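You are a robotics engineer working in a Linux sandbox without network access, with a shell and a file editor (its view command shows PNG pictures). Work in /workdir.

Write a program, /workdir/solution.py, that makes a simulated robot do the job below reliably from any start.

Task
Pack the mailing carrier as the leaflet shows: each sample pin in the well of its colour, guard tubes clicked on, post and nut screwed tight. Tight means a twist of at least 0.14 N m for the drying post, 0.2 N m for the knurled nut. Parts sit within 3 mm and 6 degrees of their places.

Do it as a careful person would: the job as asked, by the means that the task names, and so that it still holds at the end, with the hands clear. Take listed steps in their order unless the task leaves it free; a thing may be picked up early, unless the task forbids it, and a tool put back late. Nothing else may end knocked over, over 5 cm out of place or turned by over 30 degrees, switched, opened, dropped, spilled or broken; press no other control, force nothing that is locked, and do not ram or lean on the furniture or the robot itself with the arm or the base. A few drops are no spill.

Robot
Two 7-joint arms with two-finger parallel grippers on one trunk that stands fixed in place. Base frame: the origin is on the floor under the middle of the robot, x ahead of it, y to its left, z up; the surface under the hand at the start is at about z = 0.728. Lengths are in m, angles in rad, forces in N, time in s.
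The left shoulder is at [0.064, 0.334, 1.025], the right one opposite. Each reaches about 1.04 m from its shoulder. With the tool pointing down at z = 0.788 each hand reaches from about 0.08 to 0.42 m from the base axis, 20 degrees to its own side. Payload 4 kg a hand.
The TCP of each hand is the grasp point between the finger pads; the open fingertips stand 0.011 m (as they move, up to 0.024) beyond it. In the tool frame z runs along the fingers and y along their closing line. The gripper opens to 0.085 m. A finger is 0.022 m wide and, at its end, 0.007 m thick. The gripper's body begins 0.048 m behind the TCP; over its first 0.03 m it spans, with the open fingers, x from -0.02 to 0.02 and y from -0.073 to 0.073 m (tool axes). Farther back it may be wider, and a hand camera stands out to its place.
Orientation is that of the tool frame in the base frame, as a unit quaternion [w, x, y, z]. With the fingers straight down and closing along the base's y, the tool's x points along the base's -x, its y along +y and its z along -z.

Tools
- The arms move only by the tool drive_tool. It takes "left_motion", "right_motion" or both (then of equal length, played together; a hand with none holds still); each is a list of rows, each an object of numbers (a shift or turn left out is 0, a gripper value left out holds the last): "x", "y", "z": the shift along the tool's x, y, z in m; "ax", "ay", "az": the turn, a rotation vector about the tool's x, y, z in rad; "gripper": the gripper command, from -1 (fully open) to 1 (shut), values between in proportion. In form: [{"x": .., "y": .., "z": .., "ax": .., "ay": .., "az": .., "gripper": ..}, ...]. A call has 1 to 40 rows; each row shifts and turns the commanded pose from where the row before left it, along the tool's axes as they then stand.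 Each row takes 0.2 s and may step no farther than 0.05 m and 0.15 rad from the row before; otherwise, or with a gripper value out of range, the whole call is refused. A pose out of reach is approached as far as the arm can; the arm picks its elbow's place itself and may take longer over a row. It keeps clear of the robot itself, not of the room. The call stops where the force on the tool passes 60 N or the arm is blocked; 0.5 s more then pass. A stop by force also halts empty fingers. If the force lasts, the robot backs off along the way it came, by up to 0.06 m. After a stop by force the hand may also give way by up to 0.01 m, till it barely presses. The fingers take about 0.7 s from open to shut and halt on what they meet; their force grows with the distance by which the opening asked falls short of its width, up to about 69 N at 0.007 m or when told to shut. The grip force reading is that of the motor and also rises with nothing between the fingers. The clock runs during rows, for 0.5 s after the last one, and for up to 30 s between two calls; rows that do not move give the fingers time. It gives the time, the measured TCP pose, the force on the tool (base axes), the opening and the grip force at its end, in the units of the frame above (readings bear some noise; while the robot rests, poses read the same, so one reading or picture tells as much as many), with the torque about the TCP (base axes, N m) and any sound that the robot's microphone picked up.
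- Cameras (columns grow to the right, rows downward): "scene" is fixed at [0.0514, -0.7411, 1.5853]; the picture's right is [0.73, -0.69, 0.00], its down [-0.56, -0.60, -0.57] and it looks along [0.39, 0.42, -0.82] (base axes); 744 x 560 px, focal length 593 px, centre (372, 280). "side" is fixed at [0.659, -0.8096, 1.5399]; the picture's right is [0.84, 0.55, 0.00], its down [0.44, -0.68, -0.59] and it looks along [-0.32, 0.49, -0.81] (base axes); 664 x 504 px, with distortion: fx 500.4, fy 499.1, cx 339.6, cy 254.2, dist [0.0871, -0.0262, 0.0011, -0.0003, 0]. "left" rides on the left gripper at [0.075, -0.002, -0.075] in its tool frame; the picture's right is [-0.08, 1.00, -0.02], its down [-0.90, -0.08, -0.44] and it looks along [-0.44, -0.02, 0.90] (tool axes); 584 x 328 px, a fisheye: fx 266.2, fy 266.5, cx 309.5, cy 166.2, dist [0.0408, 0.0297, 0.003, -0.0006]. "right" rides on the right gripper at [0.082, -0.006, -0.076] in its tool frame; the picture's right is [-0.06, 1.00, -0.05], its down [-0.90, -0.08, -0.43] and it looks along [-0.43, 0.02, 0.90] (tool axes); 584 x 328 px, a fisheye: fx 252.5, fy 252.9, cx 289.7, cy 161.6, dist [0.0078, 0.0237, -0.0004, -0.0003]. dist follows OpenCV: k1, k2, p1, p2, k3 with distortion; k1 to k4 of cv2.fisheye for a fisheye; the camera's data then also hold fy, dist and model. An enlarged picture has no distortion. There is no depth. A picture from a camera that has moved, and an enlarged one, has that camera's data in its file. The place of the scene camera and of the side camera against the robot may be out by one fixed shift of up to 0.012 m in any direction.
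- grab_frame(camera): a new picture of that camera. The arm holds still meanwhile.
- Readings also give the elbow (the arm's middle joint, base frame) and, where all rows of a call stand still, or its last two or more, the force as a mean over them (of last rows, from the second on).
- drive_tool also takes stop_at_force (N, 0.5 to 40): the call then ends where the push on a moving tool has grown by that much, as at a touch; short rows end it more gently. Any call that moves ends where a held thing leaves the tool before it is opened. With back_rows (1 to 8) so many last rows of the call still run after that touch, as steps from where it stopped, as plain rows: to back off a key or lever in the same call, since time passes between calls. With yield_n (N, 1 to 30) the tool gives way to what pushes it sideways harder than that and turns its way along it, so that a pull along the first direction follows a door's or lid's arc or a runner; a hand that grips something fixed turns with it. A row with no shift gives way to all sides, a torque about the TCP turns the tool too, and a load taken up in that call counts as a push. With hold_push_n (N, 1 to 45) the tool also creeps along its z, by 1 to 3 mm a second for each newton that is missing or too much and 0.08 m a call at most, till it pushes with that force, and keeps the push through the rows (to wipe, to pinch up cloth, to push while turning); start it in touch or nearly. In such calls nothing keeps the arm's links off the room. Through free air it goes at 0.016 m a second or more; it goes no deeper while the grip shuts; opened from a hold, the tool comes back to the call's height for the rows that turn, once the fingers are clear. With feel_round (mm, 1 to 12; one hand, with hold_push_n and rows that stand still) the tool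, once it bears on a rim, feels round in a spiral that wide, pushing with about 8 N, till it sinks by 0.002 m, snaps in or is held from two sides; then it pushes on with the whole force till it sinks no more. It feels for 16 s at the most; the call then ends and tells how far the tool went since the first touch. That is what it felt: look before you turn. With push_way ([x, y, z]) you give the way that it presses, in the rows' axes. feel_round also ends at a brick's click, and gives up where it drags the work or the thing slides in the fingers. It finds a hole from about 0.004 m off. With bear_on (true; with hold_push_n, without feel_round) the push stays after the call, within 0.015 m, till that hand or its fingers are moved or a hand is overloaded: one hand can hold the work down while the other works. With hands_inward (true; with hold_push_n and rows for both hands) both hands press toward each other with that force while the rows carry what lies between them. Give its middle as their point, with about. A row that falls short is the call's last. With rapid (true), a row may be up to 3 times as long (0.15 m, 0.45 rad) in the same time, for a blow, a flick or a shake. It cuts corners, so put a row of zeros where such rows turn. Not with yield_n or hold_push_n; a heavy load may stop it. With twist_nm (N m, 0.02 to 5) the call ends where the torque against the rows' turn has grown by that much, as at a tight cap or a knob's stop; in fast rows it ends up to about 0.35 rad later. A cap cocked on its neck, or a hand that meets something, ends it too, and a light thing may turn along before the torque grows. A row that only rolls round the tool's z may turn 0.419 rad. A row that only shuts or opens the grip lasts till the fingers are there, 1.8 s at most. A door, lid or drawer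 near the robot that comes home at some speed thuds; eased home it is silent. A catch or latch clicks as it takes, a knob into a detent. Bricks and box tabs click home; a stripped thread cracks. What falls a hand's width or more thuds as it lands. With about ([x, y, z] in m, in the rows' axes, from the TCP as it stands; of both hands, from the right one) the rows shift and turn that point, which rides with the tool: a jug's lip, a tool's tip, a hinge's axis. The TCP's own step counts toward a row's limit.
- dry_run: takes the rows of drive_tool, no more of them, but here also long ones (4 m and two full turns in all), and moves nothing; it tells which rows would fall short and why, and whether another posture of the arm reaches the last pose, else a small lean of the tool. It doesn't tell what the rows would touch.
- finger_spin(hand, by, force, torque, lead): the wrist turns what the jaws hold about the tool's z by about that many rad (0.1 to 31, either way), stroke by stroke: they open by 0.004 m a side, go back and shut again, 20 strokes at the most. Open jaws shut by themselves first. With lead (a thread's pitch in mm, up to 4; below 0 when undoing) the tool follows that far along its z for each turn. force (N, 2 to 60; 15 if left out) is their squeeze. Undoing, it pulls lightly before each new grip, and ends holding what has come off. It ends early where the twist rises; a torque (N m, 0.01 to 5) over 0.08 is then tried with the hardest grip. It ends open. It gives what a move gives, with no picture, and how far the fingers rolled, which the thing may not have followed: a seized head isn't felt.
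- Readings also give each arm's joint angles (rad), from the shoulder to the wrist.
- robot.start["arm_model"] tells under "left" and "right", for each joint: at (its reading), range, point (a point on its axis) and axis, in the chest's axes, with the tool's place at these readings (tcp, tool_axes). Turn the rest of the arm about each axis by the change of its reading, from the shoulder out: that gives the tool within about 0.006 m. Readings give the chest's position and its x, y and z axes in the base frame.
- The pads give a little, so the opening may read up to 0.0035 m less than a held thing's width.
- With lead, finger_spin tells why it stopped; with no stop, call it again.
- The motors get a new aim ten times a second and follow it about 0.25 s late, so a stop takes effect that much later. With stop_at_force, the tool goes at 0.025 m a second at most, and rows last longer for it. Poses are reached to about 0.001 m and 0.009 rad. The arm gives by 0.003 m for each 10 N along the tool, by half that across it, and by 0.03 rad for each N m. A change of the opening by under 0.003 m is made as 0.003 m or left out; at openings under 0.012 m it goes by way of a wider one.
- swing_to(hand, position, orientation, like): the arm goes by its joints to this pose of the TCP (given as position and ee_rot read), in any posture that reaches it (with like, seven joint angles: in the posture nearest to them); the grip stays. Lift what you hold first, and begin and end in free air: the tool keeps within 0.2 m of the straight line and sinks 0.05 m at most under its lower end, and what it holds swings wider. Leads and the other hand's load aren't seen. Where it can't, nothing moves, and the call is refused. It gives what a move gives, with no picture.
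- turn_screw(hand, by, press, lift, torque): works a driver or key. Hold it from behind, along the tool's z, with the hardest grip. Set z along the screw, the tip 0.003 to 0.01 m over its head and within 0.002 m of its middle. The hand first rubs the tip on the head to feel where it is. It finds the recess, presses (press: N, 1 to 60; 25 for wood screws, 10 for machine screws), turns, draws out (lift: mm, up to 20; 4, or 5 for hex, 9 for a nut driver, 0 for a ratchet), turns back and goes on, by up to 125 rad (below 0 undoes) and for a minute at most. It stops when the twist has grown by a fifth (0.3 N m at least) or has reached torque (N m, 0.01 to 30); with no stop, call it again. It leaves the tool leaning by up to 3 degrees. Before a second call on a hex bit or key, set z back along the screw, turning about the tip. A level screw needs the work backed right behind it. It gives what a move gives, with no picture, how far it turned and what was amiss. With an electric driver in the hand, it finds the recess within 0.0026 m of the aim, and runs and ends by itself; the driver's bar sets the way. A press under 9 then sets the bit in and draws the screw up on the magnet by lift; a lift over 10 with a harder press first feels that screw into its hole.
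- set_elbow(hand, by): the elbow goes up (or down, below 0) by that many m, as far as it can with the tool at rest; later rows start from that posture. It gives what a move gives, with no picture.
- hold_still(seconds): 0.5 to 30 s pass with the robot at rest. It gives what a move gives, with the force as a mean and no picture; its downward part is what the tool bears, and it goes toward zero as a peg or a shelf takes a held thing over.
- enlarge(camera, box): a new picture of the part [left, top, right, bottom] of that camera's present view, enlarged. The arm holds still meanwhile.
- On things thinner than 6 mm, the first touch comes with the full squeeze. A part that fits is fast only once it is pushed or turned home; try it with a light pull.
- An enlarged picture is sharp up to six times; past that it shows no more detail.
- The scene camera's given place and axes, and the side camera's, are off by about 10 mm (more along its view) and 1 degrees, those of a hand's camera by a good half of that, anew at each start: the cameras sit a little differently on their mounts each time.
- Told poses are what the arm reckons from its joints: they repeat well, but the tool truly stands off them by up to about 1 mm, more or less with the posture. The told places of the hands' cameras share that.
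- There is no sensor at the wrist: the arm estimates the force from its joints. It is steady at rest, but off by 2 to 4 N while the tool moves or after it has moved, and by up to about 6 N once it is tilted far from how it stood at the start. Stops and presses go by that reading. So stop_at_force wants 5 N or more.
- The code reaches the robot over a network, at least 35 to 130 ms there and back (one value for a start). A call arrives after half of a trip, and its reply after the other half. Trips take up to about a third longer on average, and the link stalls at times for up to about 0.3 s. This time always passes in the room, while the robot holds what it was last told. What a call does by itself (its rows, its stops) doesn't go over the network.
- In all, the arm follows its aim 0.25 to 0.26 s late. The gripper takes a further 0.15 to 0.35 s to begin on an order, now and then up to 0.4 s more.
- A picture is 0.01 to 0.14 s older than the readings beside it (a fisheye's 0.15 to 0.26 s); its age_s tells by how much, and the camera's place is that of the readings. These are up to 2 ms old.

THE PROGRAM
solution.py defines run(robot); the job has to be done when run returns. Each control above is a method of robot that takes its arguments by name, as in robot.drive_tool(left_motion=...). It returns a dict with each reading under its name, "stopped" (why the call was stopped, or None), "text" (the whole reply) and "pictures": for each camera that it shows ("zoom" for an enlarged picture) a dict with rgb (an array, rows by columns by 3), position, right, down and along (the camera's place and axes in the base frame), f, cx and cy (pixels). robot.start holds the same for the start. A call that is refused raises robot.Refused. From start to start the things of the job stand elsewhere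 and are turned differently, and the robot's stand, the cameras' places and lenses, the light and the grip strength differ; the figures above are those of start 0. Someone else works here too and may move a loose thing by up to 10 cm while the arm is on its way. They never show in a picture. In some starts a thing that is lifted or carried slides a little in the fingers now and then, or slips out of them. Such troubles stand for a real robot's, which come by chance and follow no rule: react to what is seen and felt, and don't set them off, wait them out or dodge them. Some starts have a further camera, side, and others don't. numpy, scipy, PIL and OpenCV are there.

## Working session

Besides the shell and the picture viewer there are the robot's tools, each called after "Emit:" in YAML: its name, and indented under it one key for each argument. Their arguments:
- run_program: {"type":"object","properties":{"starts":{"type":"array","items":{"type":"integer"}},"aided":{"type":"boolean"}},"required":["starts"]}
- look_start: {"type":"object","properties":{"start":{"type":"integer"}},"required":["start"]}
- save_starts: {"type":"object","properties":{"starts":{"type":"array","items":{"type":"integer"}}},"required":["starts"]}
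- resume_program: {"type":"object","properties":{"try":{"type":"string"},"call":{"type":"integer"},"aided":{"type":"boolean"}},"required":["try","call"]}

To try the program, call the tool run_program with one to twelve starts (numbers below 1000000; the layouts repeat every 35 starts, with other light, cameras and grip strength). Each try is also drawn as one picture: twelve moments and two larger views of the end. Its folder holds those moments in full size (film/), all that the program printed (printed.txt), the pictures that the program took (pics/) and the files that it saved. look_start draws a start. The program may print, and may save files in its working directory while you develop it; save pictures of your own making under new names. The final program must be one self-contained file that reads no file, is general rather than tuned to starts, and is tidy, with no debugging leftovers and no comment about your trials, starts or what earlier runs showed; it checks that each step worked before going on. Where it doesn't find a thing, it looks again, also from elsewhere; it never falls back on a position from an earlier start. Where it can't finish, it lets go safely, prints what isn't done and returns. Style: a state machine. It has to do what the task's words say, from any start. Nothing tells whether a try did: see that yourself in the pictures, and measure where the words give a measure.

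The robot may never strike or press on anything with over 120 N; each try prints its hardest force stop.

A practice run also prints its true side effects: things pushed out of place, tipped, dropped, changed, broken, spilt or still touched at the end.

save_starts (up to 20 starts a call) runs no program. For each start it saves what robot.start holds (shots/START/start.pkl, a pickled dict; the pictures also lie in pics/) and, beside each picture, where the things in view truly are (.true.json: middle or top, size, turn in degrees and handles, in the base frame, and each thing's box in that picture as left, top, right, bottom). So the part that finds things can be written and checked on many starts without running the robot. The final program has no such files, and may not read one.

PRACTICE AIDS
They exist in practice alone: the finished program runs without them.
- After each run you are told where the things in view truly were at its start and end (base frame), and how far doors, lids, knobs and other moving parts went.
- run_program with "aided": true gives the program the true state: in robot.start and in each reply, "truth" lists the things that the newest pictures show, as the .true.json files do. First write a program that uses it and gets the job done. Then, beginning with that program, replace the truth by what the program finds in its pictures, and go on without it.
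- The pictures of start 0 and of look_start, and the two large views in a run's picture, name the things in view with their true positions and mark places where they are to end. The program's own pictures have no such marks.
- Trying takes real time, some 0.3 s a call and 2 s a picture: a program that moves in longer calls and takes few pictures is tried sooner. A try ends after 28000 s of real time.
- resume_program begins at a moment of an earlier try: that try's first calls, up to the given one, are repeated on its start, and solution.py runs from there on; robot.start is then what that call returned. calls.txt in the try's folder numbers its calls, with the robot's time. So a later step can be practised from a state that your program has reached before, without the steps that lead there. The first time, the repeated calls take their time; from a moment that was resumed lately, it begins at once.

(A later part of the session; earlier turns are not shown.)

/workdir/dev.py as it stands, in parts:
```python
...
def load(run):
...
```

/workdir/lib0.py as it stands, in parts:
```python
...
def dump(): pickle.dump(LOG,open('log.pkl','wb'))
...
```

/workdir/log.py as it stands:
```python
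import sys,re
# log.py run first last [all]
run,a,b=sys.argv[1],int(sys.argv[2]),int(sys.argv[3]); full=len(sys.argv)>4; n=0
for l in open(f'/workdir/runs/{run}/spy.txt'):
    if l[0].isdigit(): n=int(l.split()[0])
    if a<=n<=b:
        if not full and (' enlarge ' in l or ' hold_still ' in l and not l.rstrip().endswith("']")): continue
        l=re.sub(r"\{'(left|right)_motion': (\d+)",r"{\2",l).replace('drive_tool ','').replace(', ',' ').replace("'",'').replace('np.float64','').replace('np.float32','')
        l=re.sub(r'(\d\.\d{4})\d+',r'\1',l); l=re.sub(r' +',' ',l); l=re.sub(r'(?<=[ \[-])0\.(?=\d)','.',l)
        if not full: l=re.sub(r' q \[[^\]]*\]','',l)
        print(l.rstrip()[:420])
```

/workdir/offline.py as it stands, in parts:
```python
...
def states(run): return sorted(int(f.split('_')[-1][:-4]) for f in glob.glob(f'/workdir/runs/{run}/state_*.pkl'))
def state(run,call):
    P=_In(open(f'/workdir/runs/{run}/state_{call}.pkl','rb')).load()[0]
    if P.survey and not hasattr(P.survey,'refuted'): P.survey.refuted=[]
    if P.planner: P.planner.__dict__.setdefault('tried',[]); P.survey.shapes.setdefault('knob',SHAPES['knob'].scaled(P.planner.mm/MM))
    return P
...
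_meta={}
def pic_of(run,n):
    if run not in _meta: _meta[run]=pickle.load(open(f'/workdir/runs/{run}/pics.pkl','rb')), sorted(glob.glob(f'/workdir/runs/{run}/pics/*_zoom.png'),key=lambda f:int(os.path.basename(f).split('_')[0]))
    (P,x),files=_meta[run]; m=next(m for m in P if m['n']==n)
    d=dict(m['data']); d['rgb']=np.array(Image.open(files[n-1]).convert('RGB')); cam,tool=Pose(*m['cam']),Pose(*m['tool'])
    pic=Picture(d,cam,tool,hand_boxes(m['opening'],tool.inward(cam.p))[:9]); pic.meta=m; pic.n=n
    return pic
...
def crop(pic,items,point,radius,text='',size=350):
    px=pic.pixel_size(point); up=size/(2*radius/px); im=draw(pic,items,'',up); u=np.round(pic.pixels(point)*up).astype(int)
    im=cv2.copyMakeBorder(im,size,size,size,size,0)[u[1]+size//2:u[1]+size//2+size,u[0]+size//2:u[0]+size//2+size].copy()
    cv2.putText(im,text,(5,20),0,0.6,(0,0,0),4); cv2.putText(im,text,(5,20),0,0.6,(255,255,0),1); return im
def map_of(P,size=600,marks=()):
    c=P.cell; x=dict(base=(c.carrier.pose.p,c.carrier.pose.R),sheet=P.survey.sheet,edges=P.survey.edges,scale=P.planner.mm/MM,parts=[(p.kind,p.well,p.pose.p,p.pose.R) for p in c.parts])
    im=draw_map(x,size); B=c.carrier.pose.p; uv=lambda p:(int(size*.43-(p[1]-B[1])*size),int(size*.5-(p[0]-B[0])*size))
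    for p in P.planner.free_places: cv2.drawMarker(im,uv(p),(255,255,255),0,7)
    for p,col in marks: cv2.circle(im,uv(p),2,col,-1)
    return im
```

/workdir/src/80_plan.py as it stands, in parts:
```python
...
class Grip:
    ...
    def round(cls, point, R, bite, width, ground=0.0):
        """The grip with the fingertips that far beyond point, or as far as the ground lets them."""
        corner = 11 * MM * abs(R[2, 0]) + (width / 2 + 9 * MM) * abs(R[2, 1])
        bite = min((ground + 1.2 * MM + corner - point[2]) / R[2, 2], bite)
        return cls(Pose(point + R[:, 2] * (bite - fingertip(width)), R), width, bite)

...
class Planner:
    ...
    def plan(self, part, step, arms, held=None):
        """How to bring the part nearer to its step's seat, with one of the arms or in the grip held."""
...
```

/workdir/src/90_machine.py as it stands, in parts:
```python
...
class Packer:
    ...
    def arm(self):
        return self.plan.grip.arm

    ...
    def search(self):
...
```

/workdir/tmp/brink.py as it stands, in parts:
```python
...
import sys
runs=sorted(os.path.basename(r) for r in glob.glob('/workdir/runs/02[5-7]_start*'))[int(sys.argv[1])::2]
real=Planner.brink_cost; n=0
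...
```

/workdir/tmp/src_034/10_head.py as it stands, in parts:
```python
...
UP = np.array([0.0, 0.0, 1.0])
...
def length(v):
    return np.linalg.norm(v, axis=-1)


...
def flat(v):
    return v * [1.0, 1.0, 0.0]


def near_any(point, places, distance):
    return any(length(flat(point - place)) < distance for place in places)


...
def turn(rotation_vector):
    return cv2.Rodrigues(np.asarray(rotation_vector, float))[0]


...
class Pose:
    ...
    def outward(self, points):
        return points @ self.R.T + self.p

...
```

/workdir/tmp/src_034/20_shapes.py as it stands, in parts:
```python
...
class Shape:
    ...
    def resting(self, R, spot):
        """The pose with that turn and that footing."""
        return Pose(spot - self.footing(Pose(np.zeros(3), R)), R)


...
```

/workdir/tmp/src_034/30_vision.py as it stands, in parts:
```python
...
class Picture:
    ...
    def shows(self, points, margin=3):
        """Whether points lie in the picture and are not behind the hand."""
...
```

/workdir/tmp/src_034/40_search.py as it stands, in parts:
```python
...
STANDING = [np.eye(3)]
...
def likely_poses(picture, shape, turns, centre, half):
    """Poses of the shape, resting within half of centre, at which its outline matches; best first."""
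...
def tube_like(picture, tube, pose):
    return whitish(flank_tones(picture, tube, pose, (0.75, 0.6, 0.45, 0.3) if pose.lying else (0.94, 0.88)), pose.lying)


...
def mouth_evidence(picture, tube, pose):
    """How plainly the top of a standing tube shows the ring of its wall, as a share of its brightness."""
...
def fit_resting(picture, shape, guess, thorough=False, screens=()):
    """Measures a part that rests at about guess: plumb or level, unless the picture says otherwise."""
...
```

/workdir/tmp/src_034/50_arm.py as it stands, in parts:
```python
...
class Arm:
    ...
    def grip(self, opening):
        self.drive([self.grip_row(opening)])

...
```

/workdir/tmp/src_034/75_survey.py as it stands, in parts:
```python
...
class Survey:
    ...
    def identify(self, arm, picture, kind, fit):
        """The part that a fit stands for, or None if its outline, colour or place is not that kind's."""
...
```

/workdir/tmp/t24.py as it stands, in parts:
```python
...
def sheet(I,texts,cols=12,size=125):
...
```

```bash
cd /workdir && python log.py 034_start207 452 575 | grep -E "# (scan|plan|SETBACK)" | cut -c1-260 | head -30; grep -c "\[ *66[0-9]\. " runs/034_start207/spy.txt; cat > tmp/m207.py <<'E'
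exec(open('/workdir/offline.py').read())
run='034_start207'; P=state(run,573); T=np.array([.666,-.13,.75])
ims=[map_of(P,700,[(T,(0,0,255))])]
pic_of(run,1); metas=_meta[run][0][0]; out=[]
for m in metas:
    if 165<m['n']<260:
        pic=pic_of(run,m['n'])
        if pic.shows(T[None]).all(): out.append(crop(pic,[(P.survey.shapes['tube'],P.survey.shapes['tube'].resting(np.eye(3),flat(T)+UP*P.cell.table))] if 0 else [],T,0.06,f"{m['n']} {m['by'][-2]} {np.round(np.abs(m['point']-T)[:2].max(),2)}",233))
print(len(out))
out=out[:9]+[np.zeros((233,233,3),np.uint8)]*(9-len(out[:9]))
g=np.vstack([np.hstack(out[i*3:i*3+3]) for i in range(3)]); g=cv2.copyMakeBorder(g,0,1,0,0,0)
Image.fromarray(np.hstack([ims[0],g])).save('/workdir/tmp/m207.png')
E
python tmp/m207.py
```

```text
 # plan tube None [ 604. -147. 751.] [ 0. -0. 1.] right tilt 0 w 35 cost .8 1.4 to [.484 -.353 .812] cpu .44
 # SETBACK the tube has shifted
 # plan tube None [ 604. -147. 751.] [ 0. -0. 1.] right tilt 0 w 35 cost 1.1 1.7 to [.484 -.353 .812] cpu .61
 # scan pic 166 gone [(tu (604 -147 751) .94)] new [(tu (604 -147 751) .0)] missing 1
 # scan pic 217 gone [(tu (604 -147 751) .0)] new [(tu (342 -807 752) .57)] missing 0
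 # plan tube None [ 577. -345. 745.] [-.7 .71 -0. ] right tilt -29 w 35 cost 5.7 19.2 to [.595 -.125 .765] cpu .32
 # plan tube None [ 296. -509. 749.] [-.97 .26 -0. ] left tilt -29 w 35 cost 6.0 18.3 to [.592 -.127 .765] cpu .15
 # plan tube None [ 387. -596. 747.] [ .05 1. -0. ] right tilt 0 w 46 cost 1.3 27.8 to [.344 -.03 .761] cpu 3.22
 # plan tube None [ 461. -630. 745.] [ .79 .62 -0. ] right tilt 0 w 35 cost 1.8 28.0 to [.571 -.427 .761] cpu 3.23
 # plan tube None [ 342. -808. 752.] [ .18 -.07 -.98] None cpu .43
 # plan tube None [ 293. -511. 745.] [-.96 .27 -0. ] left tilt -29 w 35 cost 5.5 17.7 to [.592 -.127 .765] cpu .16
 # plan tube None [ 577. -345. 745.] [-.7 .71 -0. ] right tilt -29 w 35 cost 5.7 19.2 to [.595 -.125 .765] cpu .35
 # plan tube None [ 387. -596. 745.] [ .05 1. -0. ] right tilt 0 w 46 cost 1.4 27.4 to [.344 -.03 .761] cpu 3.34
 # plan tube None [ 461. -630. 745.] [ .79 .62 -0. ] right tilt 0 w 35 cost 2.0 27.6 to [.345 -.033 .761] cpu 3.54
 # plan tube None [ 342. -808. 752.] [ .18 -.07 -.98] None cpu .46
0
7
```

View /workdir/tmp/m207.png

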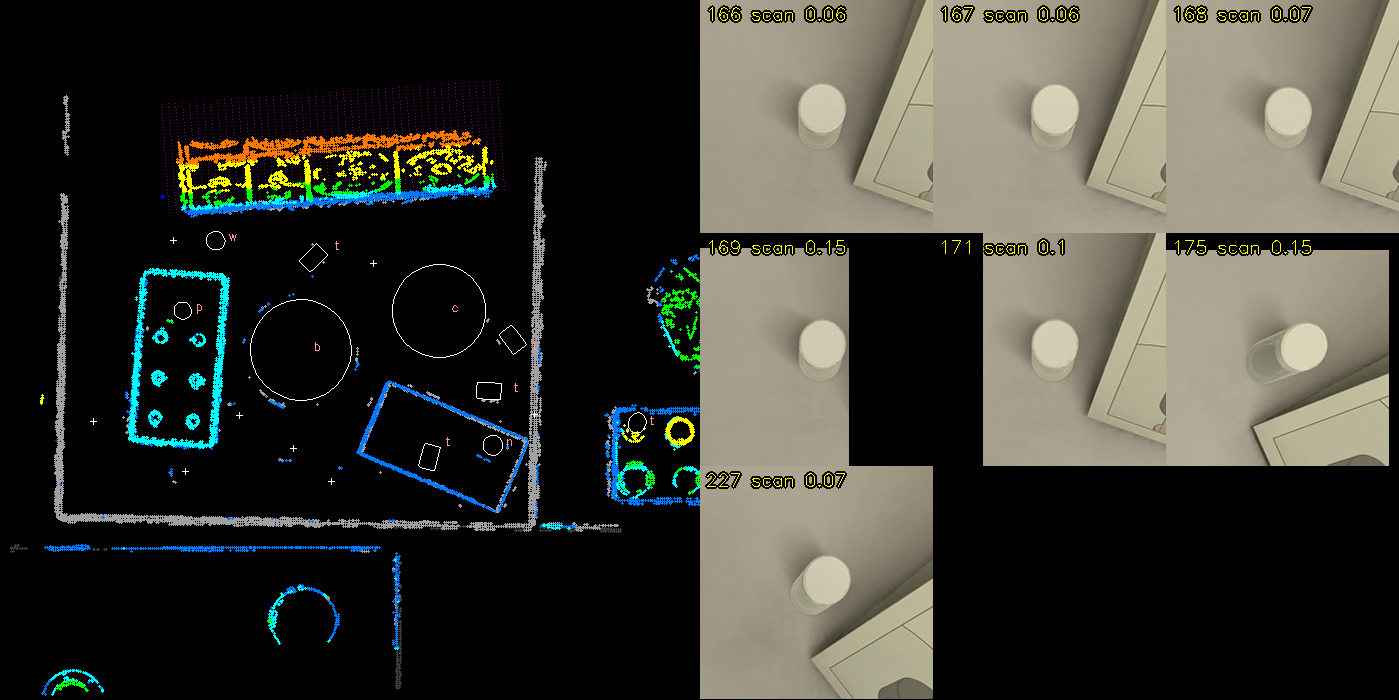

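```bash
cd /workdir && cat src/40_search.py; sed -n '/^def fit_pose/,$p' src/30_vision.py
```

```text
# ---------------------------------------------------------------------------------------------
# Finding things in pictures
# ---------------------------------------------------------------------------------------------

PLAIN_SUPPORT = 0.78  # an outline that fits this well needs no further evidence
STANDING = [np.eye(3)]
LYING = [turn_onto(UP, axis) for axis in heading(around(36))]
LEANING = [turn_onto(UP, unit(axis + UP * rise)) for axis in heading(around(30)) for rise in (-0.45, 0.45, 1.2)]
TIPPED = [turn(axis * tilt * DEG) for tilt in (10, 20, 30, 40) for axis in heading(around(2 + tilt * 2 // 3))]
UPSIDE_DOWN = [turn([np.pi, 0, 0])]


def edge_directions(image, grain):
    """Per pixel, the doubled angle of the edge's normal as a vector; it is short where no edge is."""
    gx, gy = (cv2.Sobel(image, -1, *order) / 8 for order in ((1, 0), (0, 1)))
    xx, yy, xy = ((a * b).sum(axis=2) for a, b in ((gx, gx), (gy, gy), (gx, gy)))
    scale = xx + yy + (1.5 * grain) ** 2 + 0.2 * cv2.GaussianBlur(xx + yy, (0, 0), 3)
    return (xx - yy) / scale, 2 * xy / scale


def likely_poses(picture, shape, turns, centre, half):
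    """Poses of the shape, resting within half of centre, at which its outline matches; best first."""
    eye, cell = picture.camera.p, max(0.7 * MM, shape.radius / 55, picture.pixel_size(centre))
    poses = [shape.resting(R, centre) for R in turns]
    outlines = [shape.edges(pose, eye) for pose in poses]

    def nearness(heights, level):
        return np.exp(-((heights - level) / (9 * MM)) ** 2)

    heights = outlines[0][0][:, 2]
    anchor = flat(centre) + UP * max(heights[::10], key=lambda level: nearness(heights, level).sum())
    plan, places = picture.plan_view(anchor, half + shape.reach + 8 * MM, cell)
    fields, scores = edge_directions(plan, picture.grain), []
    for points, tangents in outlines:
        laid = on_level(eye, points, anchor[2])
        runs = on_level(eye, points + 1e-4 * tangents, anchor[2]) - laid
        along, weights = azimuth_of(runs), length(runs) * nearness(points[:, 2], anchor[2])
        columns, rows = np.round((laid - anchor)[:, :2] / cell).astype(int).T
        reach = np.abs([columns, rows]).max()
        kernels = np.zeros((2, 2 * reach + 1, 2 * reach + 1), np.float32)
        for kernel, wave in zip(kernels, (np.cos, np.sin)):
            np.add.at(kernel, (rows + reach, columns + reach), -wave(2 * along) * weights / weights.sum())
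        scores.append(sum(cv2.filter2D(image, -1, kernel, borderType=cv2.BORDER_CONSTANT)
                          for image, kernel in zip(fields, kernels)))
    best = np.max(scores, axis=0) * (np.abs(places - anchor).max(axis=2) < half)
    peaks = zip(*np.nonzero((best > 0.33) & (best == cv2.dilate(best, np.ones((13, 13))))))
    return [(best[at], poses[np.argmax([score[at] for score in scores])].shifted(places[at] - anchor))
            for at in sorted(peaks, key=lambda at: -best[at])]


def spot_carrier(picture, shape, centre, half, levels, sixths=1, least_support=0.6):
    """Finds the base at one of the levels above centre, trying so many sixths of a turn."""
    turns = [turn(UP * yaw) for yaw in around(48)[:8 * sixths]]
    matches = [match for level in levels
               for match in likely_poses(picture, shape, turns, centre + UP * level, half)[:2]]
    for _, guess in sorted(matches, key=lambda match: -match[0])[:4]:
        fit = fit_pose(picture, shape, guess, [0.02] * 3 + [0.02, 0.02, 0.2], search=3.5 * MM)
        if fit.support > least_support and fit.shown > 0.5:
            return fit.pose
    return None


def facing(picture, pose, radius, height):
    """Points of a ring round a part's axis, on the side that the camera sees."""
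    side = azimuth_of(pose.inward(picture.camera.p))
    return pose.outward(radius * heading(side + np.linspace(-1, 1, 15)) + UP * height)


def flank_tones(picture, tube, pose, shares):
    """The logarithms of a tube's colours, on rings at those shares of its length."""
    rings = np.array([facing(picture, pose, tube.radius, share * tube.height) for share in shares])
    return np.log(sample(picture.smooth, picture.pixels(rings)) + 2)


def whitish(tones, curved):
    """Whether the tones are those of a pale surface, and shaded if it is to be a curved one."""
    dark, middle, light = np.percentile(tones.mean(axis=-1), [7, 50, 93])
    return 0.09 * curved <= light - dark < 1.05 and middle > np.log(60) and np.median(np.ptp(tones, axis=-1)) < 0.5


def tube_like(picture, tube, pose):
    return whitish(flank_tones(picture, tube, pose, (0.75, 0.6, 0.45, 0.3) if pose.lying else (0.94, 0.88)), pose.lying)


def cap_evidence(picture, tube, pose):
    """How much brighter and warmer than its clear body the cap of a lying tube shows."""
    tones = flank_tones(picture, tube, pose, (0.94, 0.88, 0.79, 0.68))
    glow = 2 * tones[..., 0] - tones[..., 2]
    return float(np.median(glow[:2].min(axis=0) - glow[2:].max(axis=0))) if whitish(tones[:2], True) else 0.0


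def mouth_evidence(picture, tube, pose):
    """How plainly the top of a standing tube shows the ring of its wall, as a share of its brightness."""
    rings = np.linspace(0.5, 0.84, 9)[:, None, None] * tube.radius * heading(around(96))
    colours = sample(picture.smooth, picture.pixels(pose.outward(rings + UP * tube.height * pose.upright)))
    sectors = colours.reshape(9, 8, 12, 3).mean(axis=2)
    bends = length(sectors[4:] - 2 * sectors[2:-2] + sectors[:-4]).max(axis=0)
    return float(np.median(bends) / length(colours).mean())


def paint_evidence(picture, shape, pose, hue, saturation):
    """What share of the middle of a part at that pose shows its colour; an empty well's does not."""
    hues, saturations = picture.hues_at(pose.outward(0.55 * shape.radius * heading(around(24)) + shape.middle))
    return float(np.mean((hue_gap(hues, hue) < 25) & (saturations > 0.4 * saturation)))


def fit_resting(picture, shape, guess, thorough=False, screens=()):
    """Measures a part that rests at about guess: plumb or level, unless the picture says otherwise."""
    axis = unit(flat(guess.axis)) if guess.lying else UP * np.sign(guess.axis[2])
    square = guess.turned(turn_onto(guess.axis, axis), guess.outward(shape.middle))
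    offsets = [np.zeros(3), *(2 * MM * heading(around(6) + azimuth_of(axis)) if thorough else ())]
    options = {"search": (1.5 if guess.lying else 2.5) * MM, "screens": screens}
    shifts = [6 * MM, 6 * MM, 8 * MM]
    held = best_fit(picture, shape, map(square.shifted, offsets), shifts + [1e-4, 1e-4, 0.2], **options)
    if held.support > 0.9:
        return held
    free = best_fit(picture, shape, [guess, held.pose][:1 + thorough], shifts + [0.2] * 3, **options)
    return free if free.support > held.support + 0.07 else held


def fit_held(picture, shape, in_hand, squash):
    """Measures a part between the fingers, squashed across them by that share of its width."""
    tool = picture.tool
    pinch, pressed = tool.outward(UP * 0.018), np.eye(3) - squash * np.outer(tool.R[:, 1], tool.R[:, 1])
    guesses = ((tool @ in_hand).turned(pressed @ turn(tool.R[:, 1] * swing * DEG), pinch).shifted(-UP * slide * MM)
               for swing in sorted(range(-32, 33, 8), key=abs) for slide in (0, 3, -3, 6, 9))
    fit = best_fit(picture, shape, guesses, [4 * MM, 1 * MM, 4 * MM, 0.01, 0.2, 0.01], 0.7, axes=tool.R)
    relaxed = fit.pose.turned(np.linalg.inv(pressed), pinch)
    return replace(fit, pose=Pose(relaxed.p, turn(turn_vector(relaxed.R))))


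def fit_lying_tube(picture, tube, guess, screens):
    """Measures a tube that lies at about guess, either way round. None if neither its cap nor its outline tells."""
    if not tube_like(picture, tube, guess):
        return None
    capped, ends = partial(cap_evidence, picture, tube), (guess, guess @ Pose(UP * tube.height, UPSIDE_DOWN[0]))
    likeliest = max((end.shifted(end.axis * slide * MM) for slide in range(-6, 7) for end in ends), key=capped)
    fit = max((fit_resting(picture, tube, start, True, screens) for start in (likeliest, *ends)),
              key=lambda fit: fit.support + np.clip(capped(fit.pose), 0, 0.3))
    return fit if capped(fit.pose) > 0.1 or fit.support > PLAIN_SUPPORT else None


def fit_collar(picture, nut, fit):
    """A standing nut's collar shows only when it is on top, so that way up counts if it fits nearly as well."""
    other = fit_resting(picture, nut, fit.pose @ Pose(UP * 1.26 * nut.height, UPSIDE_DOWN[0]))
    below, on_top = (fit, other) if fit.pose.upright else (other, fit)
    return on_top if on_top.support > 0.8 * below.support else below


def tint(picture, shape, pose, points):
    """The hue (degrees) and saturation of those of the shape's points that show; NaN if none does."""
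    points = pose.outward(points[~shape.hides(points, pose.inward(picture.camera.p))])
    points = points[picture.shows(points)]
    if len(points) < 5:
        return np.nan, np.nan
    hue, saturation = picture.hues_at(points)
    vivid = saturation >= np.median(saturation)
    return middle_hue(hue[vivid]), float(np.median(saturation[vivid]))


def middle_hue(hues):
    """The median of hues, with the seam of the colour circle laid at cyan, which no part has."""
    return np.nanmedian((np.asarray(hues) + 180) % 360 - 180, axis=0)


def well_hues(picture, shape, pose):
    return np.array([tint(picture, shape, pose, well.skin())[0] for well in shape.lathes[1:7]])


def hue_gap(a, b):
    return np.abs((np.subtract(a, b) + 180) % 360 - 180)


def fit_pose(picture, shape, guess, play, axes=np.eye(3), search=2.5 * MM, screens=()):
    """Moves the shape from guess until its edges lie on those in the picture.

    play holds how far it may plausibly be shifted along, and turned about, the three axes.
    screens are parts that may stand in front of it.
    """
    pose, moved, firmness = guess, np.zeros(6), np.diag(1 / np.square(play))
    size = picture.pixel_size(guess.outward(shape.middle)) if picture else 0.0
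    for stage in (0, 0.2, 0.4, 0.6, 0.8, 1, 1):
        reach = search ** (1 - stage) * (0.3 * MM) ** stage
        match = size > 0 and match_edges(picture, shape, pose, screens, max(reach / size, 1.5 ** (2 - stage)))
        if not match:
            return Fit(guess, 0.0, 0.0)
        points, slopes, offsets, distinct, runs, shown = match
        middle = pose.outward(shape.middle)
        jacobian = np.hstack([slopes @ axes, np.cross(points - middle, slopes) @ axes])
        misses = offsets
        for spread in np.linspace(0.7, 0.25, 5):
            weighted = jacobian.T * distinct ** 2 / (spread ** 2 + misses ** 2) / 8
            step = np.linalg.solve(weighted @ jacobian + firmness, weighted @ offsets - firmness @ moved)
            misses = offsets - jacobian @ step
        pose = pose.turned(turn(axes @ step[3:]), middle).shifted(axes @ step[:3])
        moved += step
    return Fit(pose, float(np.average((distinct > 0) & (np.abs(misses) < 0.6), weights=runs)), float(shown.mean()))


def best_fit(picture, shape, guesses, play, enough=0.85, **options):
    """Fits from one guess after another, until a fit has support enough."""
    fits = []
    for guess in guesses:
        fits.append(fit_pose(picture, shape, guess, play, **options))
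        if fits[-1].support > enough:
            break
    return max(fits, key=lambda fit: fit.support)
```

```bash
cd /workdir && cat > tmp/d207.py <<'E'
exec(open('/workdir/offline.py').read())
run='034_start207'; P=state(run,458); T=np.array([.666,-.13,.75]); S=P.survey; sh=S.shapes['tube']; S.fallen.add('tube')
for n in (166,167,168,171,227):
    pic=pic_of(run,n); arm=next(a for a in P.cell.arms if a.side==pic.meta['side']); c=pic.meta['point']
    ground=flat(c)+UP*(P.cell.table+0.004)
    L=likely_poses(pic,sh,STANDING,ground,0.09 if n<170 else 0.095)
    hits=[(i,round(float(s),2),np.round(g.p*1e3)) for i,(s,g) in enumerate(L) if near_any(g.p,[T],0.015)]
    print(n,len(L),hits)
    for i,_,_ in hits[:1]:
        g=L[i][1]; f=fit_resting(pic,sh,g,screens=[P.cell.carrier])
        sight=np.linspace(g.outward(sh.middle),pic.camera.p,80)
        print('   sheet',cKDTree(S.sheet).query(sight)[0].min().round(3),'fit',round(f.support,2),round(f.shown,2),np.round(f.pose.p*1e3),'like',tube_like(pic,sh,f.pose),'mouth',mouth_evidence(pic,sh,f.pose), S.identify(arm,pic,'tube',f) is not None)
    f=fit_resting(pic,sh,Pose(flat(T)+UP*P.cell.table,np.eye(3)),thorough=True)
    print('   true-start fit',round(f.support,2),np.round(f.pose.p*1e3),tube_like(pic,sh,f.pose),mouth_evidence(pic,sh,f.pose))
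E
python tmp/d207.py
```

```text
166 8 [(0, 0.89, array([ 665., -132.,  737.])), (3, 0.42, array([ 656., -134.,  737.]))]
   sheet 0.005 fit 0.71 1.0 [ 666. -132.  732.] like True mouth 0.00349715119227767 True
   true-start fit 0.72 [ 666. -132.  732.] True 0.0035899050999432802
167 7 [(0, 0.88, array([ 665., -132.,  737.])), (3, 0.41, array([ 656., -134.,  737.]))]
   sheet 0.005 fit 0.69 1.0 [ 666. -132.  733.] like True mouth 0.0031221634708344936 True
   true-start fit 0.71 [ 666. -132.  732.] True 0.0031912231352180243
168 2 [(0, 0.78, array([ 665., -133.,  737.]))]
   sheet 0.005 fit 0.67 1.0 [ 666. -132.  733.] like True mouth 0.0026586742606014013 True
   true-start fit 0.69 [ 666. -132.  732.] True 0.0026309944223612547
171 7 []
   true-start fit 0.63 [ 667. -132.  731.] True 0.0027931772638112307
227 10 [(0, 0.89, array([ 665., -132.,  737.])), (3, 0.46, array([ 657., -133.,  737.]))]
   sheet 0.005 fit 0.71 1.0 [ 666. -132.  733.] like True mouth 0.004620418418198824 True
   true-start fit 0.71 [ 666. -132.  732.] True 0.004582193214446306
```

```bash
cd /workdir && sed -n '/^def leaflet_sheet/,$p' src/45_stereo.py; sed -n '/^def hand_boxes/,/^def box_gaps/p' src/20_shapes.py; python - <<'E'
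exec(open('/workdir/offline.py').read())
P=state('034_start207',458); c=P.cell.arms[1].chain; print(c.shoulder,c.links,c.axes,c.signs)
s=pickle.load(open('shots/0/start.pkl','rb')); print(np.round(s['arm_model']['right']['point'],3), s['arm_model']['right']['range'])
E
```

```text
def leaflet_sheet(points, table):
    """Finds the leaning sheet among the points. Returns points all over it and its level direction."""
    high = points[points[:, 2] > table + 0.03]
    if len(high) < 60:
        return None
    triples = np.random.default_rng(0).choice(high, (400, 3))
    normals = unit(np.cross(triples[:, 1] - triples[:, 0], triples[:, 2] - triples[:, 0]))
    near = np.abs(high @ normals.T - (triples[:, 0] * normals).sum(axis=1)) < 6 * MM
    near &= (np.abs(normals[:, 2]) > 0.1) & (np.abs(normals[:, 2]) < 0.8)
    sheet = high[near[:, near.sum(axis=0).argmax()]]
    if len(sheet) < 60:
        return None
    middle = sheet.mean(axis=0)
    normal = np.linalg.svd(sheet - middle, full_matrices=False)[2][2]
    along = unit(np.cross(normal, UP))
    slope = np.cross(along, normal)
    spread = np.sort((sheet - middle) @ along)
    run = max(np.split(spread, np.nonzero(np.diff(spread) > 0.07)[0] + 1), key=len)
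    return np.array([middle + along * side + slope * (table + height - middle[2]) / slope[2]
                     for side in np.arange(run[0] - 0.015, run[-1] + 0.02, 0.01)
                     for height in np.arange(0.004, LEAFLET_HEIGHT, 0.008)]), along


def hand_boxes(opening, camera):
    """Boxes (low corner, high corner) in the tool frame that enclose the hand. Pads come first."""
    half, tip = opening / 2 / MM, fingertip(opening) / MM
    finger = [((-11, 0, -38), (11, 7.5, 0)), ((-8, 7.5, -42), (8, 14, -6.5)),
              ((-15, 0, -62), (15, 33, -40)), ((-19, 0, -82), (19, 42, -58))]
    one = np.array(finger) + [0, half, tip]
    both = np.stack([one, np.sort(one * [1, -1, 1], axis=1)], axis=1).reshape(-1, 2, 3)
    body = [((-20, -72, -105), (20, 72, -48)), ((-39, -39, -170), (39, 39, -103)),
            ((-47, -47, -360), (47, 47, -170)), ((-58, -20, -125), (-32, 20, -85)),
            ((38, -48, -172), (88, 48, -138)), camera / MM + [(-22, -19, -40), (22, 19, 5)]]
    return np.vstack([both, body]) * MM


def box_gaps(points, boxes):
[0.06  0.33  1.025] [0.421 0.314 0.31 ] [[ 0.  0. -1.]
 [ 0.  1.  0.]
 [ 0. -0.  1.]
 [ 0.  1.  0.]
 [ 0. -0.  1.]
 [ 0.  1.  0.]
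 [ 0. -0.  1.]] [-1.  1.  1.  1.  1.  1.  1.]
[[ 0.06  -0.33  -0.128]
 [ 0.059 -0.335  0.   ]
 [ 0.116 -0.348  0.202]
 [ 0.177 -0.35   0.404]
 [ 0.338 -0.48   0.378]
 [ 0.417 -0.549  0.366]
 [ 0.418 -0.549  0.198]] [[-3.05433, 3.05433], [-2.19911, 2.19911], [-3.05433, 3.05433], [0.03491, 2.53073], [-3.05433, 3.05433], [-2.04204, 2.04204], [-3.05433, 3.05433]]
```

```bash
cd /workdir && cat > tmp/meet.py <<'E'
exec(open('/workdir/offline.py').read())
import re
P=state('034_start207',458); ch={a.side[0]:a.chain for a in P.cell.arms}
def skeleton(c,j):
    p,R=c.shoulder,np.eye(3); out=[p]
    for i,(a,ax) in enumerate(zip(j,c.axes)):
        R=R@turn(a*ax)
        if i%2: p=p+R[:,2]*c.links[i//2]; out.append(p)
    return np.array(out)
rows=[]
for f in sorted(glob.glob('runs/0[123]*_start*/spy.txt')):
    run=f.split('/')[1]
    if int(run[:3])<15: continue
    last={}
    for l in open(f):
        m=re.match(r'(\d+) \S+ (\S+) (drive_tool|swing_to|set_elbow) ([lr]) .*? p (\[.*?\]) .* q (\[.*?\]) (.*)',l)
        if not m: continue
        s=m.group(4); j=np.array(eval(m.group(6))); 
        key=(s,m.group(6)); o='l' if s=='r' else 'r'
        same=last.get(s) is not None and (last[s]==j).all(); last[s]=j
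        why=re.search(r'would meet ([^;]*)',m.group(7))
        if same and not why: continue
        rows.append((run,int(m.group(1)),m.group(2),s,j,np.array(eval(m.group(5))),last.get(o),why and why.group(1)))
out=[]
for run,n,by,s,j,p,jo,why in rows:
    o='l' if s=='r' else 'r'
    if not why and length(flat(p-ch[o].shoulder))>0.5: continue
    sk=skeleton(ch[s],j); 
    d=[length(flat(np.linspace(a,b,20)-ch[o].shoulder)).min() for a,b in zip(sk[1:-1],sk[2:])]
    d3=[length(np.linspace(a,b,20)-ch[o].shoulder).min() for a,b in zip(sk[1:-1],sk[2:])]
    dd=None
    if jo is not None:
        so=skeleton(ch[o],jo); A=[np.linspace(a,b,20) for a,b in zip(sk[:-1],sk[1:])]; B=[np.linspace(a,b,20) for a,b in zip(so[:-1],so[1:])]
        M=np.array([[length(a[:,None]-b).min() for b in B] for a in A]); k=np.unravel_index(M.argmin(),M.shape); dd=(round(float(M.min()),3),int(k[0]),int(k[1]))
    out.append((run,n,by,s,j,p,d,d3,dd,why,sk[2]))
pickle.dump(out,open('tmp/meet.pkl','wb'))
for r in out:
    if r[9]: print(r[0],r[1],r[2][-18:],r[3],r[5],'wrist',r[10],'flat',np.round(r[6],3),r[8],r[9])
ok=[r for r in out if not r[9]]
print(len(ok)); 
for r in sorted(ok,key=lambda r:min(r[6]))[:400:16]: print(r[0],r[1],r[2][-18:],r[3],r[5],'wrist',r[10],'flat',np.round(r[6],3),r[8])
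E
python tmp/meet.py | cut -c1-170
```

```text
034_start207 578 take l [ 0.281 -0.497  0.812] wrist [ 0.182 -0.377  1.097] flat [0.112 0.131] (0.117, 1, 0) the other arm
034_start207 581 take l [ 0.281 -0.497  0.811] wrist [ 0.182 -0.377  1.097] flat [0.112 0.131] (0.117, 1, 0) the other arm
034_start207 693 take l [ 0.281 -0.497  0.813] wrist [ 0.146 -0.381  1.102] flat [0.083 0.1  ] (0.088, 1, 0) the other arm
034_start207 696 take l [ 0.28  -0.497  0.812] wrist [ 0.146 -0.381  1.102] flat [0.083 0.1  ] (0.088, 1, 0) the other arm
034_start207 815 take l [ 0.28  -0.493  0.82 ] wrist [ 0.186 -0.333  1.096] flat [0.111 0.126] (0.117, 1, 0) the other arm
034_start207 818 take l [ 0.28  -0.493  0.82 ] wrist [ 0.186 -0.333  1.096] flat [0.111 0.126] (0.117, 1, 0) the other arm
034_start207 834 take l [ 0.28  -0.493  0.829] wrist [ 0.152 -0.341  1.051] flat [0.088 0.093] (0.091, 1, 0) the other arm
034_start207 837 take l [ 0.28  -0.493  0.829] wrist [ 0.152 -0.341  1.051] flat [0.088 0.093] (0.091, 1, 0) the other arm
034_start207 947 take l [ 0.28  -0.493  0.839] wrist [ 0.157 -0.353  1.076] flat [0.094 0.1  ] (0.099, 1, 0) the other arm
034_start207 964 take l [ 0.28  -0.493  0.839] wrist [ 0.157 -0.353  1.076] flat [0.094 0.1  ] (0.099, 1, 0) the other arm
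034_start207 967 take l [ 0.281 -0.493  0.828] wrist [ 0.135 -0.344  1.044] flat [0.063 0.077] (0.065, 1, 0) the other arm
034_start207 988 take l [ 0.279 -0.495  0.834] wrist [ 0.117 -0.358  1.066] flat [0.043 0.064] (0.046, 1, 0) the other arm
034_start207 1006 take l [ 0.279 -0.495  0.838] wrist [ 0.186 -0.347  1.084] flat [0.125 0.127] (0.129, 1, 0) the other arm
034_start207 1021 take l [ 0.28  -0.493  0.84 ] wrist [ 0.177 -0.35   1.076] flat [0.112 0.119] (0.116, 1, 0) the other arm
034_start207 1024 take l [ 0.28  -0.493  0.839] wrist [ 0.197 -0.346  1.076] flat [0.129 0.138] (0.134, 1, 0) the other arm
034_start207 1042 take l [ 0.28  -0.493  0.836] wrist [ 0.177 -0.35   1.076] flat [0.112 0.119] (0.116, 1, 0) the other arm
034_start207 1045 take l [ 0.28  -0.493  0.827] wrist [ 0.135 -0.344  1.044] flat [0.063 0.077] (0.065, 1, 0) the other arm
034_start207 1061 take l [ 0.28  -0.493  0.84 ] wrist [ 0.197 -0.346  1.076] flat [0.129 0.138] (0.134, 1, 0) the other arm
034_start207 1064 take l [ 0.28  -0.493  0.839] wrist [ 0.197 -0.346  1.076] flat [0.129 0.138] (0.134, 1, 0) the other arm
034_start207 1079 take l [ 0.28  -0.493  0.838] wrist [ 0.177 -0.35   1.076] flat [0.112 0.119] (0.116, 1, 0) the other arm
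034_start207 1082 take l [ 0.28  -0.493  0.838] wrist [ 0.177 -0.35   1.076] flat [0.112 0.119] (0.116, 1, 0) the other arm
034_start207 1097 take l [ 0.281 -0.493  0.84 ] wrist [ 0.157 -0.353  1.076] flat [0.094 0.1  ] (0.099, 1, 0) the other arm
034_start207 1100 take l [ 0.28  -0.492  0.838] wrist [ 0.157 -0.353  1.076] flat [0.094 0.1  ] (0.099, 1, 0) the other arm
034_start207 1118 take l [ 0.281 -0.494  0.839] wrist [ 0.157 -0.353  1.076] flat [0.094 0.1  ] (0.099, 1, 0) the other arm
034_start207 1121 take l [ 0.281 -0.493  0.838] wrist [ 0.157 -0.353  1.076] flat [0.094 0.1  ] (0.099, 1, 0) the other arm
034_start207 1139 take l [ 0.281 -0.494  0.839] wrist [ 0.157 -0.353  1.076] flat [0.094 0.1  ] (0.099, 1, 0) the other arm
034_start207 1142 take l [ 0.281 -0.493  0.838] wrist [ 0.157 -0.353  1.076] flat [0.094 0.1  ] (0.099, 1, 0) the other arm
034_start207 1157 take l [ 0.281 -0.494  0.841] wrist [ 0.137 -0.355  1.079] flat [0.076 0.081] (0.081, 1, 0) the other arm
034_start207 1160 take l [ 0.28  -0.494  0.84 ] wrist [ 0.137 -0.355  1.079] flat [0.076 0.081] (0.081, 1, 0) the other arm
034_start207 1178 take l [ 0.281 -0.493  0.827] wrist [ 0.151 -0.341  1.061] flat [0.075 0.092] (0.077, 1, 0) the other arm
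034_start207 1181 take l [ 0.281 -0.493  0.827] wrist [ 0.151 -0.341  1.061] flat [0.075 0.092] (0.077, 1, 0) the other arm
034_start207 1197 take l [ 0.28  -0.493  0.838] wrist [ 0.137 -0.353  1.099] flat [0.067 0.081] (0.072, 1, 0) the other arm
034_start207 1200 take l [ 0.28  -0.493  0.837] wrist [ 0.137 -0.353  1.099] flat [0.067 0.081] (0.072, 1, 0) the other arm
4179
034_start207 986 take/travel l [ 0.278 -0.495  0.834] wrist [ 0.117 -0.358  1.066] flat [0.043 0.064] (0.046, 1, 0)
034_start207 838 state/recover/rise l [ 0.28  -0.493  0.87 ] wrist [ 0.148 -0.345  1.148] flat [0.083 0.089] (0.095, 1, 0)
034_start207 1083 state/recover/rise l [ 0.28  -0.493  0.877] wrist [ 0.176 -0.341  1.144] flat [0.112 0.116] (0.121, 1, 0)
027_start117 613 take l [ 0.421 -0.371  0.782] wrist [ 0.214 -0.356  1.039] flat [0.14  0.156] (0.139, 2, 2)
034_start207 1038 te/approach/travel l [ 0.287 -0.494  0.846] wrist [ 0.246 -0.341  1.119] flat [0.167 0.186] (0.172, 1, 0)
026_start105 757 carry/rise l [ 0.351 -0.204  0.796] wrist [ 0.233 -0.29   1.086] flat [0.178 0.178] (0.17, 1, 2)
034_start179 597 take l [ 0.381 -0.147  0.761] wrist [ 0.207 -0.217  1.025] flat [0.185 0.185] (0.185, 1, 0)
034_start200 567 take l [ 0.334 -0.229  0.776] wrist [ 0.211 -0.213  1.077] flat [0.191 0.191] (0.193, 1, 0)
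021_start70 55 calibrate/travel l [ 0.342 -0.276  1.025] wrist [ 0.225 -0.222  1.319] flat [0.198 0.198] (0.187, 2, 2)
017_start13 166 rch/visit/map_from r [0.109 0.1   1.08 ] wrist [0.13  0.044 1.377] flat [0.295 0.204] (0.204, 2, 0)
034_start200 439 take/travel l [ 0.397 -0.202  0.847] wrist [ 0.23  -0.206  1.088] flat [0.21 0.21] (0.215, 1, 0)
025_start82 484 take/travel l [ 0.386 -0.172  0.846] wrist [ 0.216 -0.181  1.118] flat [0.216 0.216] (0.222, 1, 0)
027_start117 488 take/travel l [ 0.384 -0.172  0.847] wrist [ 0.225 -0.18   1.109] flat [0.223 0.223] (0.229, 1, 0)
027_start124 606 te/approach/travel l [ 0.398 -0.288  0.82 ] wrist [ 0.281 -0.277  1.067] flat [0.227 0.227] (0.165, 2, 2)
034_start207 1190 t/look_down/travel l [ 0.32  -0.386  0.904] wrist [ 0.326 -0.247  1.216] flat [0.278 0.232] (0.232, 2, 0)
034_start176 676 te/approach/travel l [ 0.481 -0.285  0.836] wrist [ 0.293 -0.287  1.095] flat [0.236 0.236] (0.241, 1, 0)
034_start207 951 t/look_down/travel l [ 0.326 -0.46   0.904] wrist [ 0.307 -0.305  1.144] flat [0.239 0.248] (0.246, 1, 0)
026_start115 686 carry/rise r [0.271 0.183 0.806] wrist [0.255 0.19  1.137] flat [0.241 0.24 ] (0.24, 2, 0)
026_start115 821 take r [0.271 0.183 0.766] wrist [0.264 0.196 1.077] flat [0.245 0.242] (0.244, 2, 0)
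015_start35 408 take/_dropping l [ 0.304 -0.279  0.794] wrist [ 0.309 -0.225  1.068] flat [0.271 0.245] (0.213, 2, 2)
026_start115 814 te/approach/travel r [0.271 0.183 0.838] wrist [0.261 0.188 1.133] flat [0.246 0.246] (0.248, 2, 0)
015_start36 15 e/travel/_dropping l [ 0.45  -0.209  1.028] wrist [ 0.255 -0.176  1.302] flat [0.248 0.249] (0.23, 1, 1)
021_start80 114 t/look_down/travel l [ 0.277 -0.213  1.063] wrist [ 0.283 -0.127  1.395] flat [0.302 0.252] (0.251, 2, 2)
015_start37 214 n/travel/_dropping l [ 0.206 -0.126  1.074] wrist [ 0.235 -0.049  1.371] flat [0.331 0.254] (0.254, 2, 0)
027_start122 570 take r [0.345 0.295 0.758] wrist [0.336 0.302 1.079] flat [0.27  0.256] (0.136, 2, 2)
```

```bash
cd /workdir && python log.py 034_start201 920 1012 | grep -E "plan washer|close_fingers|carry|SETBACK| take [lr] \{[0-9]+ stop" | sed -E 's/ M \[[^]]*\]//' | cut -c1-170; python log.py 034_start179 798 830 | grep -E "plan |close_fingers|carry|SETBACK" | sed -E 's/ M \[[^]]*\]//' | cut -c1-170
```

```text
 # plan washer None [465. -50. 742.] [0. 0. 1.] left tilt 0 w 39 cost .7 2.1 to [.645 .058 .874] cpu .59
 # plan washer None [466. -50. 741.] [ 0. -0. 1.] left tilt 0 w 39 cost .6 2.1 to [.645 .058 .874] cpu .29
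930 1455.8 take l {7 stop_at_force: 7} p [.4653 -.0496 .7617] F [.2 1.0 1.7] w .0392 .0
931 1456.9 take/close_fingers/grip l {1} p [.4654 -.0496 .7617] F [.2 1.0 2.3] w .0248 21.5
932 1458.0 carry/rise l {4} p [.4652 -.0504 .7949] F [-.1 .2 -.4] w .0218 .1 [stopped in row 4 (left hand): the held thing left the tool; the commanded pose is now the me
 # SETBACK stopped in row 4 (left hand): the held thing left the tool; the commanded pose is now the measured one
 # plan washer None [462. -53. 742.] [-0. 0. 1.] left tilt 0 w 39 cost .7 2.2 to [.645 .058 .874] cpu .48
 # plan washer None [462. -53. 742.] [-0. -0. 1.] left tilt 0 w 39 cost .7 2.2 to [.645 .058 .874] cpu .53
 # plan washer None [462. -53. 741.] [ 0. -0. 1.] left tilt 0 w 39 cost .6 2.1 to [.645 .058 .874] cpu .29
948 1476.9 take l {6 stop_at_force: 7} p [.4626 -.0529 .7617] F [.7 .9 2.3] w .0392 .1
949 1478.1 take/close_fingers/grip l {1} p [.463 -.0533 .7624] F [1.5 .8 2.3] w .0218 60.3
950 1479.1 carry/rise l {4} p [.4623 -.053 .7851] F [.9 .3 -1.5] w .0229 .4 [stopped in row 3 (left hand): the held thing left the tool; the commanded pose is now the mea
 # SETBACK stopped in row 3 (left hand): the held thing left the tool; the commanded pose is now the measured one
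 # plan washer None [462. -53. 742.] [-0. -0. 1.] left tilt 0 w 39 cost .7 2.2 to [.645 .058 .874] cpu .52
 # plan washer None [462. -53. 742.] [-0. -0. 1.] left tilt 0 w 39 cost .7 2.2 to [.645 .058 .874] cpu .48
 # plan washer None [462. -53. 741.] [-0. -0. 1.] left tilt 0 w 39 cost .6 2.1 to [.645 .058 .874] cpu .29
966 1498.3 take l {6 stop_at_force: 7} p [.4624 -.0526 .7616] F [-.2 .4 2.4] w .0392 .0
967 1500.3 take/close_fingers/grip l {1} p [.4623 -.0528 .7626] F [-.7 -.7 .4] w .0333 .5 [stopped in row 1 (left hand): the held thing left the tool; the commanded pose 
968 1501.6 take/close_fingers/grip l {1} p [.4623 -.0527 .7627] F [-.7 -.7 .4] w .0278 .3
 # SETBACK the washer is not between the fingers
 # plan washer None [462. -53. 742.] [-0. -0. 1.] left tilt 0 w 39 cost .7 2.2 to [.645 .058 .874] cpu .51
 # plan washer None [462. -53. 742.] [-0. 0. 1.] left tilt 0 w 39 cost .7 2.2 to [.645 .058 .874] cpu .51
 # plan washer None [463. -52. 741.] [0. 0. 1.] left tilt 0 w 39 cost .7 2.1 to [.645 .058 .874] cpu .27
984 1522.4 take l {7 stop_at_force: 7} p [.4629 -.0523 .7614] F [-.2 .6 1.5] w .0392 .1
985 1524.8 take/close_fingers/grip l {1} p [.463 -.0522 .7619] F [-.4 .7 2.4] w .0252 12.0
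986 1526.1 carry/rise l {4} p [.4634 -.0526 .8017] F [-.4 .1 -.9] w .0229 .7 [stopped in row 4 (left hand): the held thing left the tool; the commanded pose is now the me
 # SETBACK stopped in row 4 (left hand): the held thing left the tool; the commanded pose is now the measured one
 # plan washer None [462. -54. 742.] [-0. -0. 1.] left tilt 0 w 39 cost .7 2.2 to [.645 .058 .874] cpu .49
 # plan washer None [462. -54. 742.] [-0. -0. 1.] left tilt 0 w 39 cost .7 2.2 to [.645 .058 .874] cpu .5
 # plan washer None [462. -54. 741.] [-0. -0. 1.] left tilt 0 w 39 cost .7 2.1 to [.645 .058 .874] cpu .28
1002 1546.0 take l {6 stop_at_force: 7} p [.4622 -.0551 .762] F [-.6 .1 2.2] w .0396 .2
1003 1547.4 take/close_fingers/grip l {1} p [.4622 -.0553 .7622] F [-.5 -.1 2.5] w .0248 16.6
1004 1548.7 carry/rise l {4} p [.4622 -.0548 .8026] F [.1 .0 -.6] w .0248 16.7
 # plan washer None [462. -54. 781.] [.01 .03 1. ] left tilt 0 w 39 cost .7 2.1 to [.646 .058 .875] cpu .02
1007 1555.3 carry/travel l {18} p [.6464 .058 .9085] F [.1 -.7 1.3] w .0248 15.9
802 1115.6 take/close_fingers/grip l {1} p [.4716 -.0983 .7714] F [1.7 1.3 .7] w .0223 60.5
803 1116.9 carry/rise l {4} p [.471 -.098 .8116] F [-.2 -.8 -.9] w .0223 61.0
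 # plan tube None [471. -98. 791.] [ .01 -0. 1. ] left tilt 0 w 35 cost .6 1.3 to [.518 -.009 .812] cpu .05
806 1119.4 carry/travel l {8} p [.4874 -.0639 .8287] F [1.4 -.8 -.5] w .018 .2 [stopped in row 4 (left hand): the held thing left the tool; the commanded pose is now the 
 # SETBACK stopped in row 4 (left hand): the held thing left the tool; the commanded pose is now the measured one
 # plan tube None [ 486. -109. 745.] [ .3 -.95 -0. ] right tilt -29 w 35 cost 2.0 14.0 to [.464 -.113 .762] cpu .23
 # plan tube None [ 487. -109. 745.] [ .31 -.95 0. ] right tilt -29 w 35 cost 1.7 13.7 to [.464 -.113 .762] cpu .26
 # plan tube None [ 487. -109. 745.] [ .31 -.95 0. ] right tilt -29 w 35 cost 1.6 13.6 to [.464 -.113 .762] cpu .26
824 1163.8 take/close_fingers/grip r {1} p [.4898 -.1207 .7614] F [-1.3 .1 4.1] w .0223 61.3
825 1165.2 carry/rise r {4} p [.4898 -.1203 .8008] F [-.7 .2 .8] w .0223 61.0
 # plan tube None [ 486. -109. 784.] [ .3 -.95 .01] right tilt -29 w 35 cost 1.6 13.6 to [.463 -.113 .762] cpu .04
828 1171.8 carry/travel r {24} p [.4624 -.1127 .792] F [-1.0 1.9 4.0] w .0223 60.7
```

```bash
cd /workdir && cat > tmp/sheetw.py <<'E'
exec(open('/workdir/offline.py').read())
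for c in (573,810,1192):
    P=state('034_start207',c); t=P.plan.grip.tool; ch=P.arm.chain; w=t.p-ch.links[2]*t.axis; print(w,length(flat(w-ch.shoulder*[1,-1,1])))
W=[]
for r in sorted(glob.glob('/workdir/runs/02[5-7]_start*')+glob.glob('/workdir/runs/034_start*')):
    run=os.path.basename(r); S=states(run); row=[]
    for c in (S[0],S[-1]):
        P=state(run,c); s=P.survey; a=s.sheet@s.along; e=s.edges
        d=cKDTree(s.sheet).query(e)[0]; h=e[:,2]-P.cell.table
        hi=e[(d<0.009)&(h>0.03)]@s.along; lo=e[(d<0.009)&(h<0.03)&(h>-0.005)]@s.along
        row+=[np.ptp(hi),np.ptp(lo) if len(lo) else 0]
    W.append((run[-3:],np.round(np.array(row)*1e3).astype(int).tolist()))
print(' '.join(f'{a}{b}' for a,b in W).replace(', ',','))
E
python tmp/sheetw.py
```

```text
[ 0.152 -0.383  1.022] 0.10617229112125048
[ 0.16  -0.349  1.011] 0.10195265547451204
[ 0.16  -0.35   1.011] 0.10178870953801063
t82[452,455,452,455] t83[400,434,433,446] t84[409,408,409,408] t85[397,398,397,398] t86[395,398,395,398] t87[442,443,442,443] t88[435,438,438,442] t89[441,436,441,436] t90[400,401,400,401] t91[443,451,443,451] t92[437,447,437,447] t93[447,447,447,447] 105[404,403,404,403] 106[407,410,407,410] 107[405,398,405,398] 108[409,407,409,407] 109[386,386,386,386] 110[450,451,450,451] 111[398,396,398,396] 112[422,421,422,421] 113[438,436,438,436] 114[426,426,426,426] 115[410,405,411,405] 116[393,392,393,392] 108[408,399,408,399] 117[459,455,459,455] 118[430,449,431,449] 119[413,410,413,410] 120[388,396,388,398] 121[403,395,403,395] 122[438,441,438,441] 123[254,262,431,439] 124[445,446,445,446] 125[398,399,398,399] 126[451,446,451,446] 127[424,437,424,437] 176[408,409,408,409] 177[390,373,390,373] 178[396,408,396,408] 179[387,395,387,395] 181[397,396,397,396] 182[435,433,435,433] 183[432,421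,432,421] 184[425,424,425,424] 200[402,418,402,418] 201[409,413,409,413] 202[367,393,367,393] 207[446,446,448,450]
```

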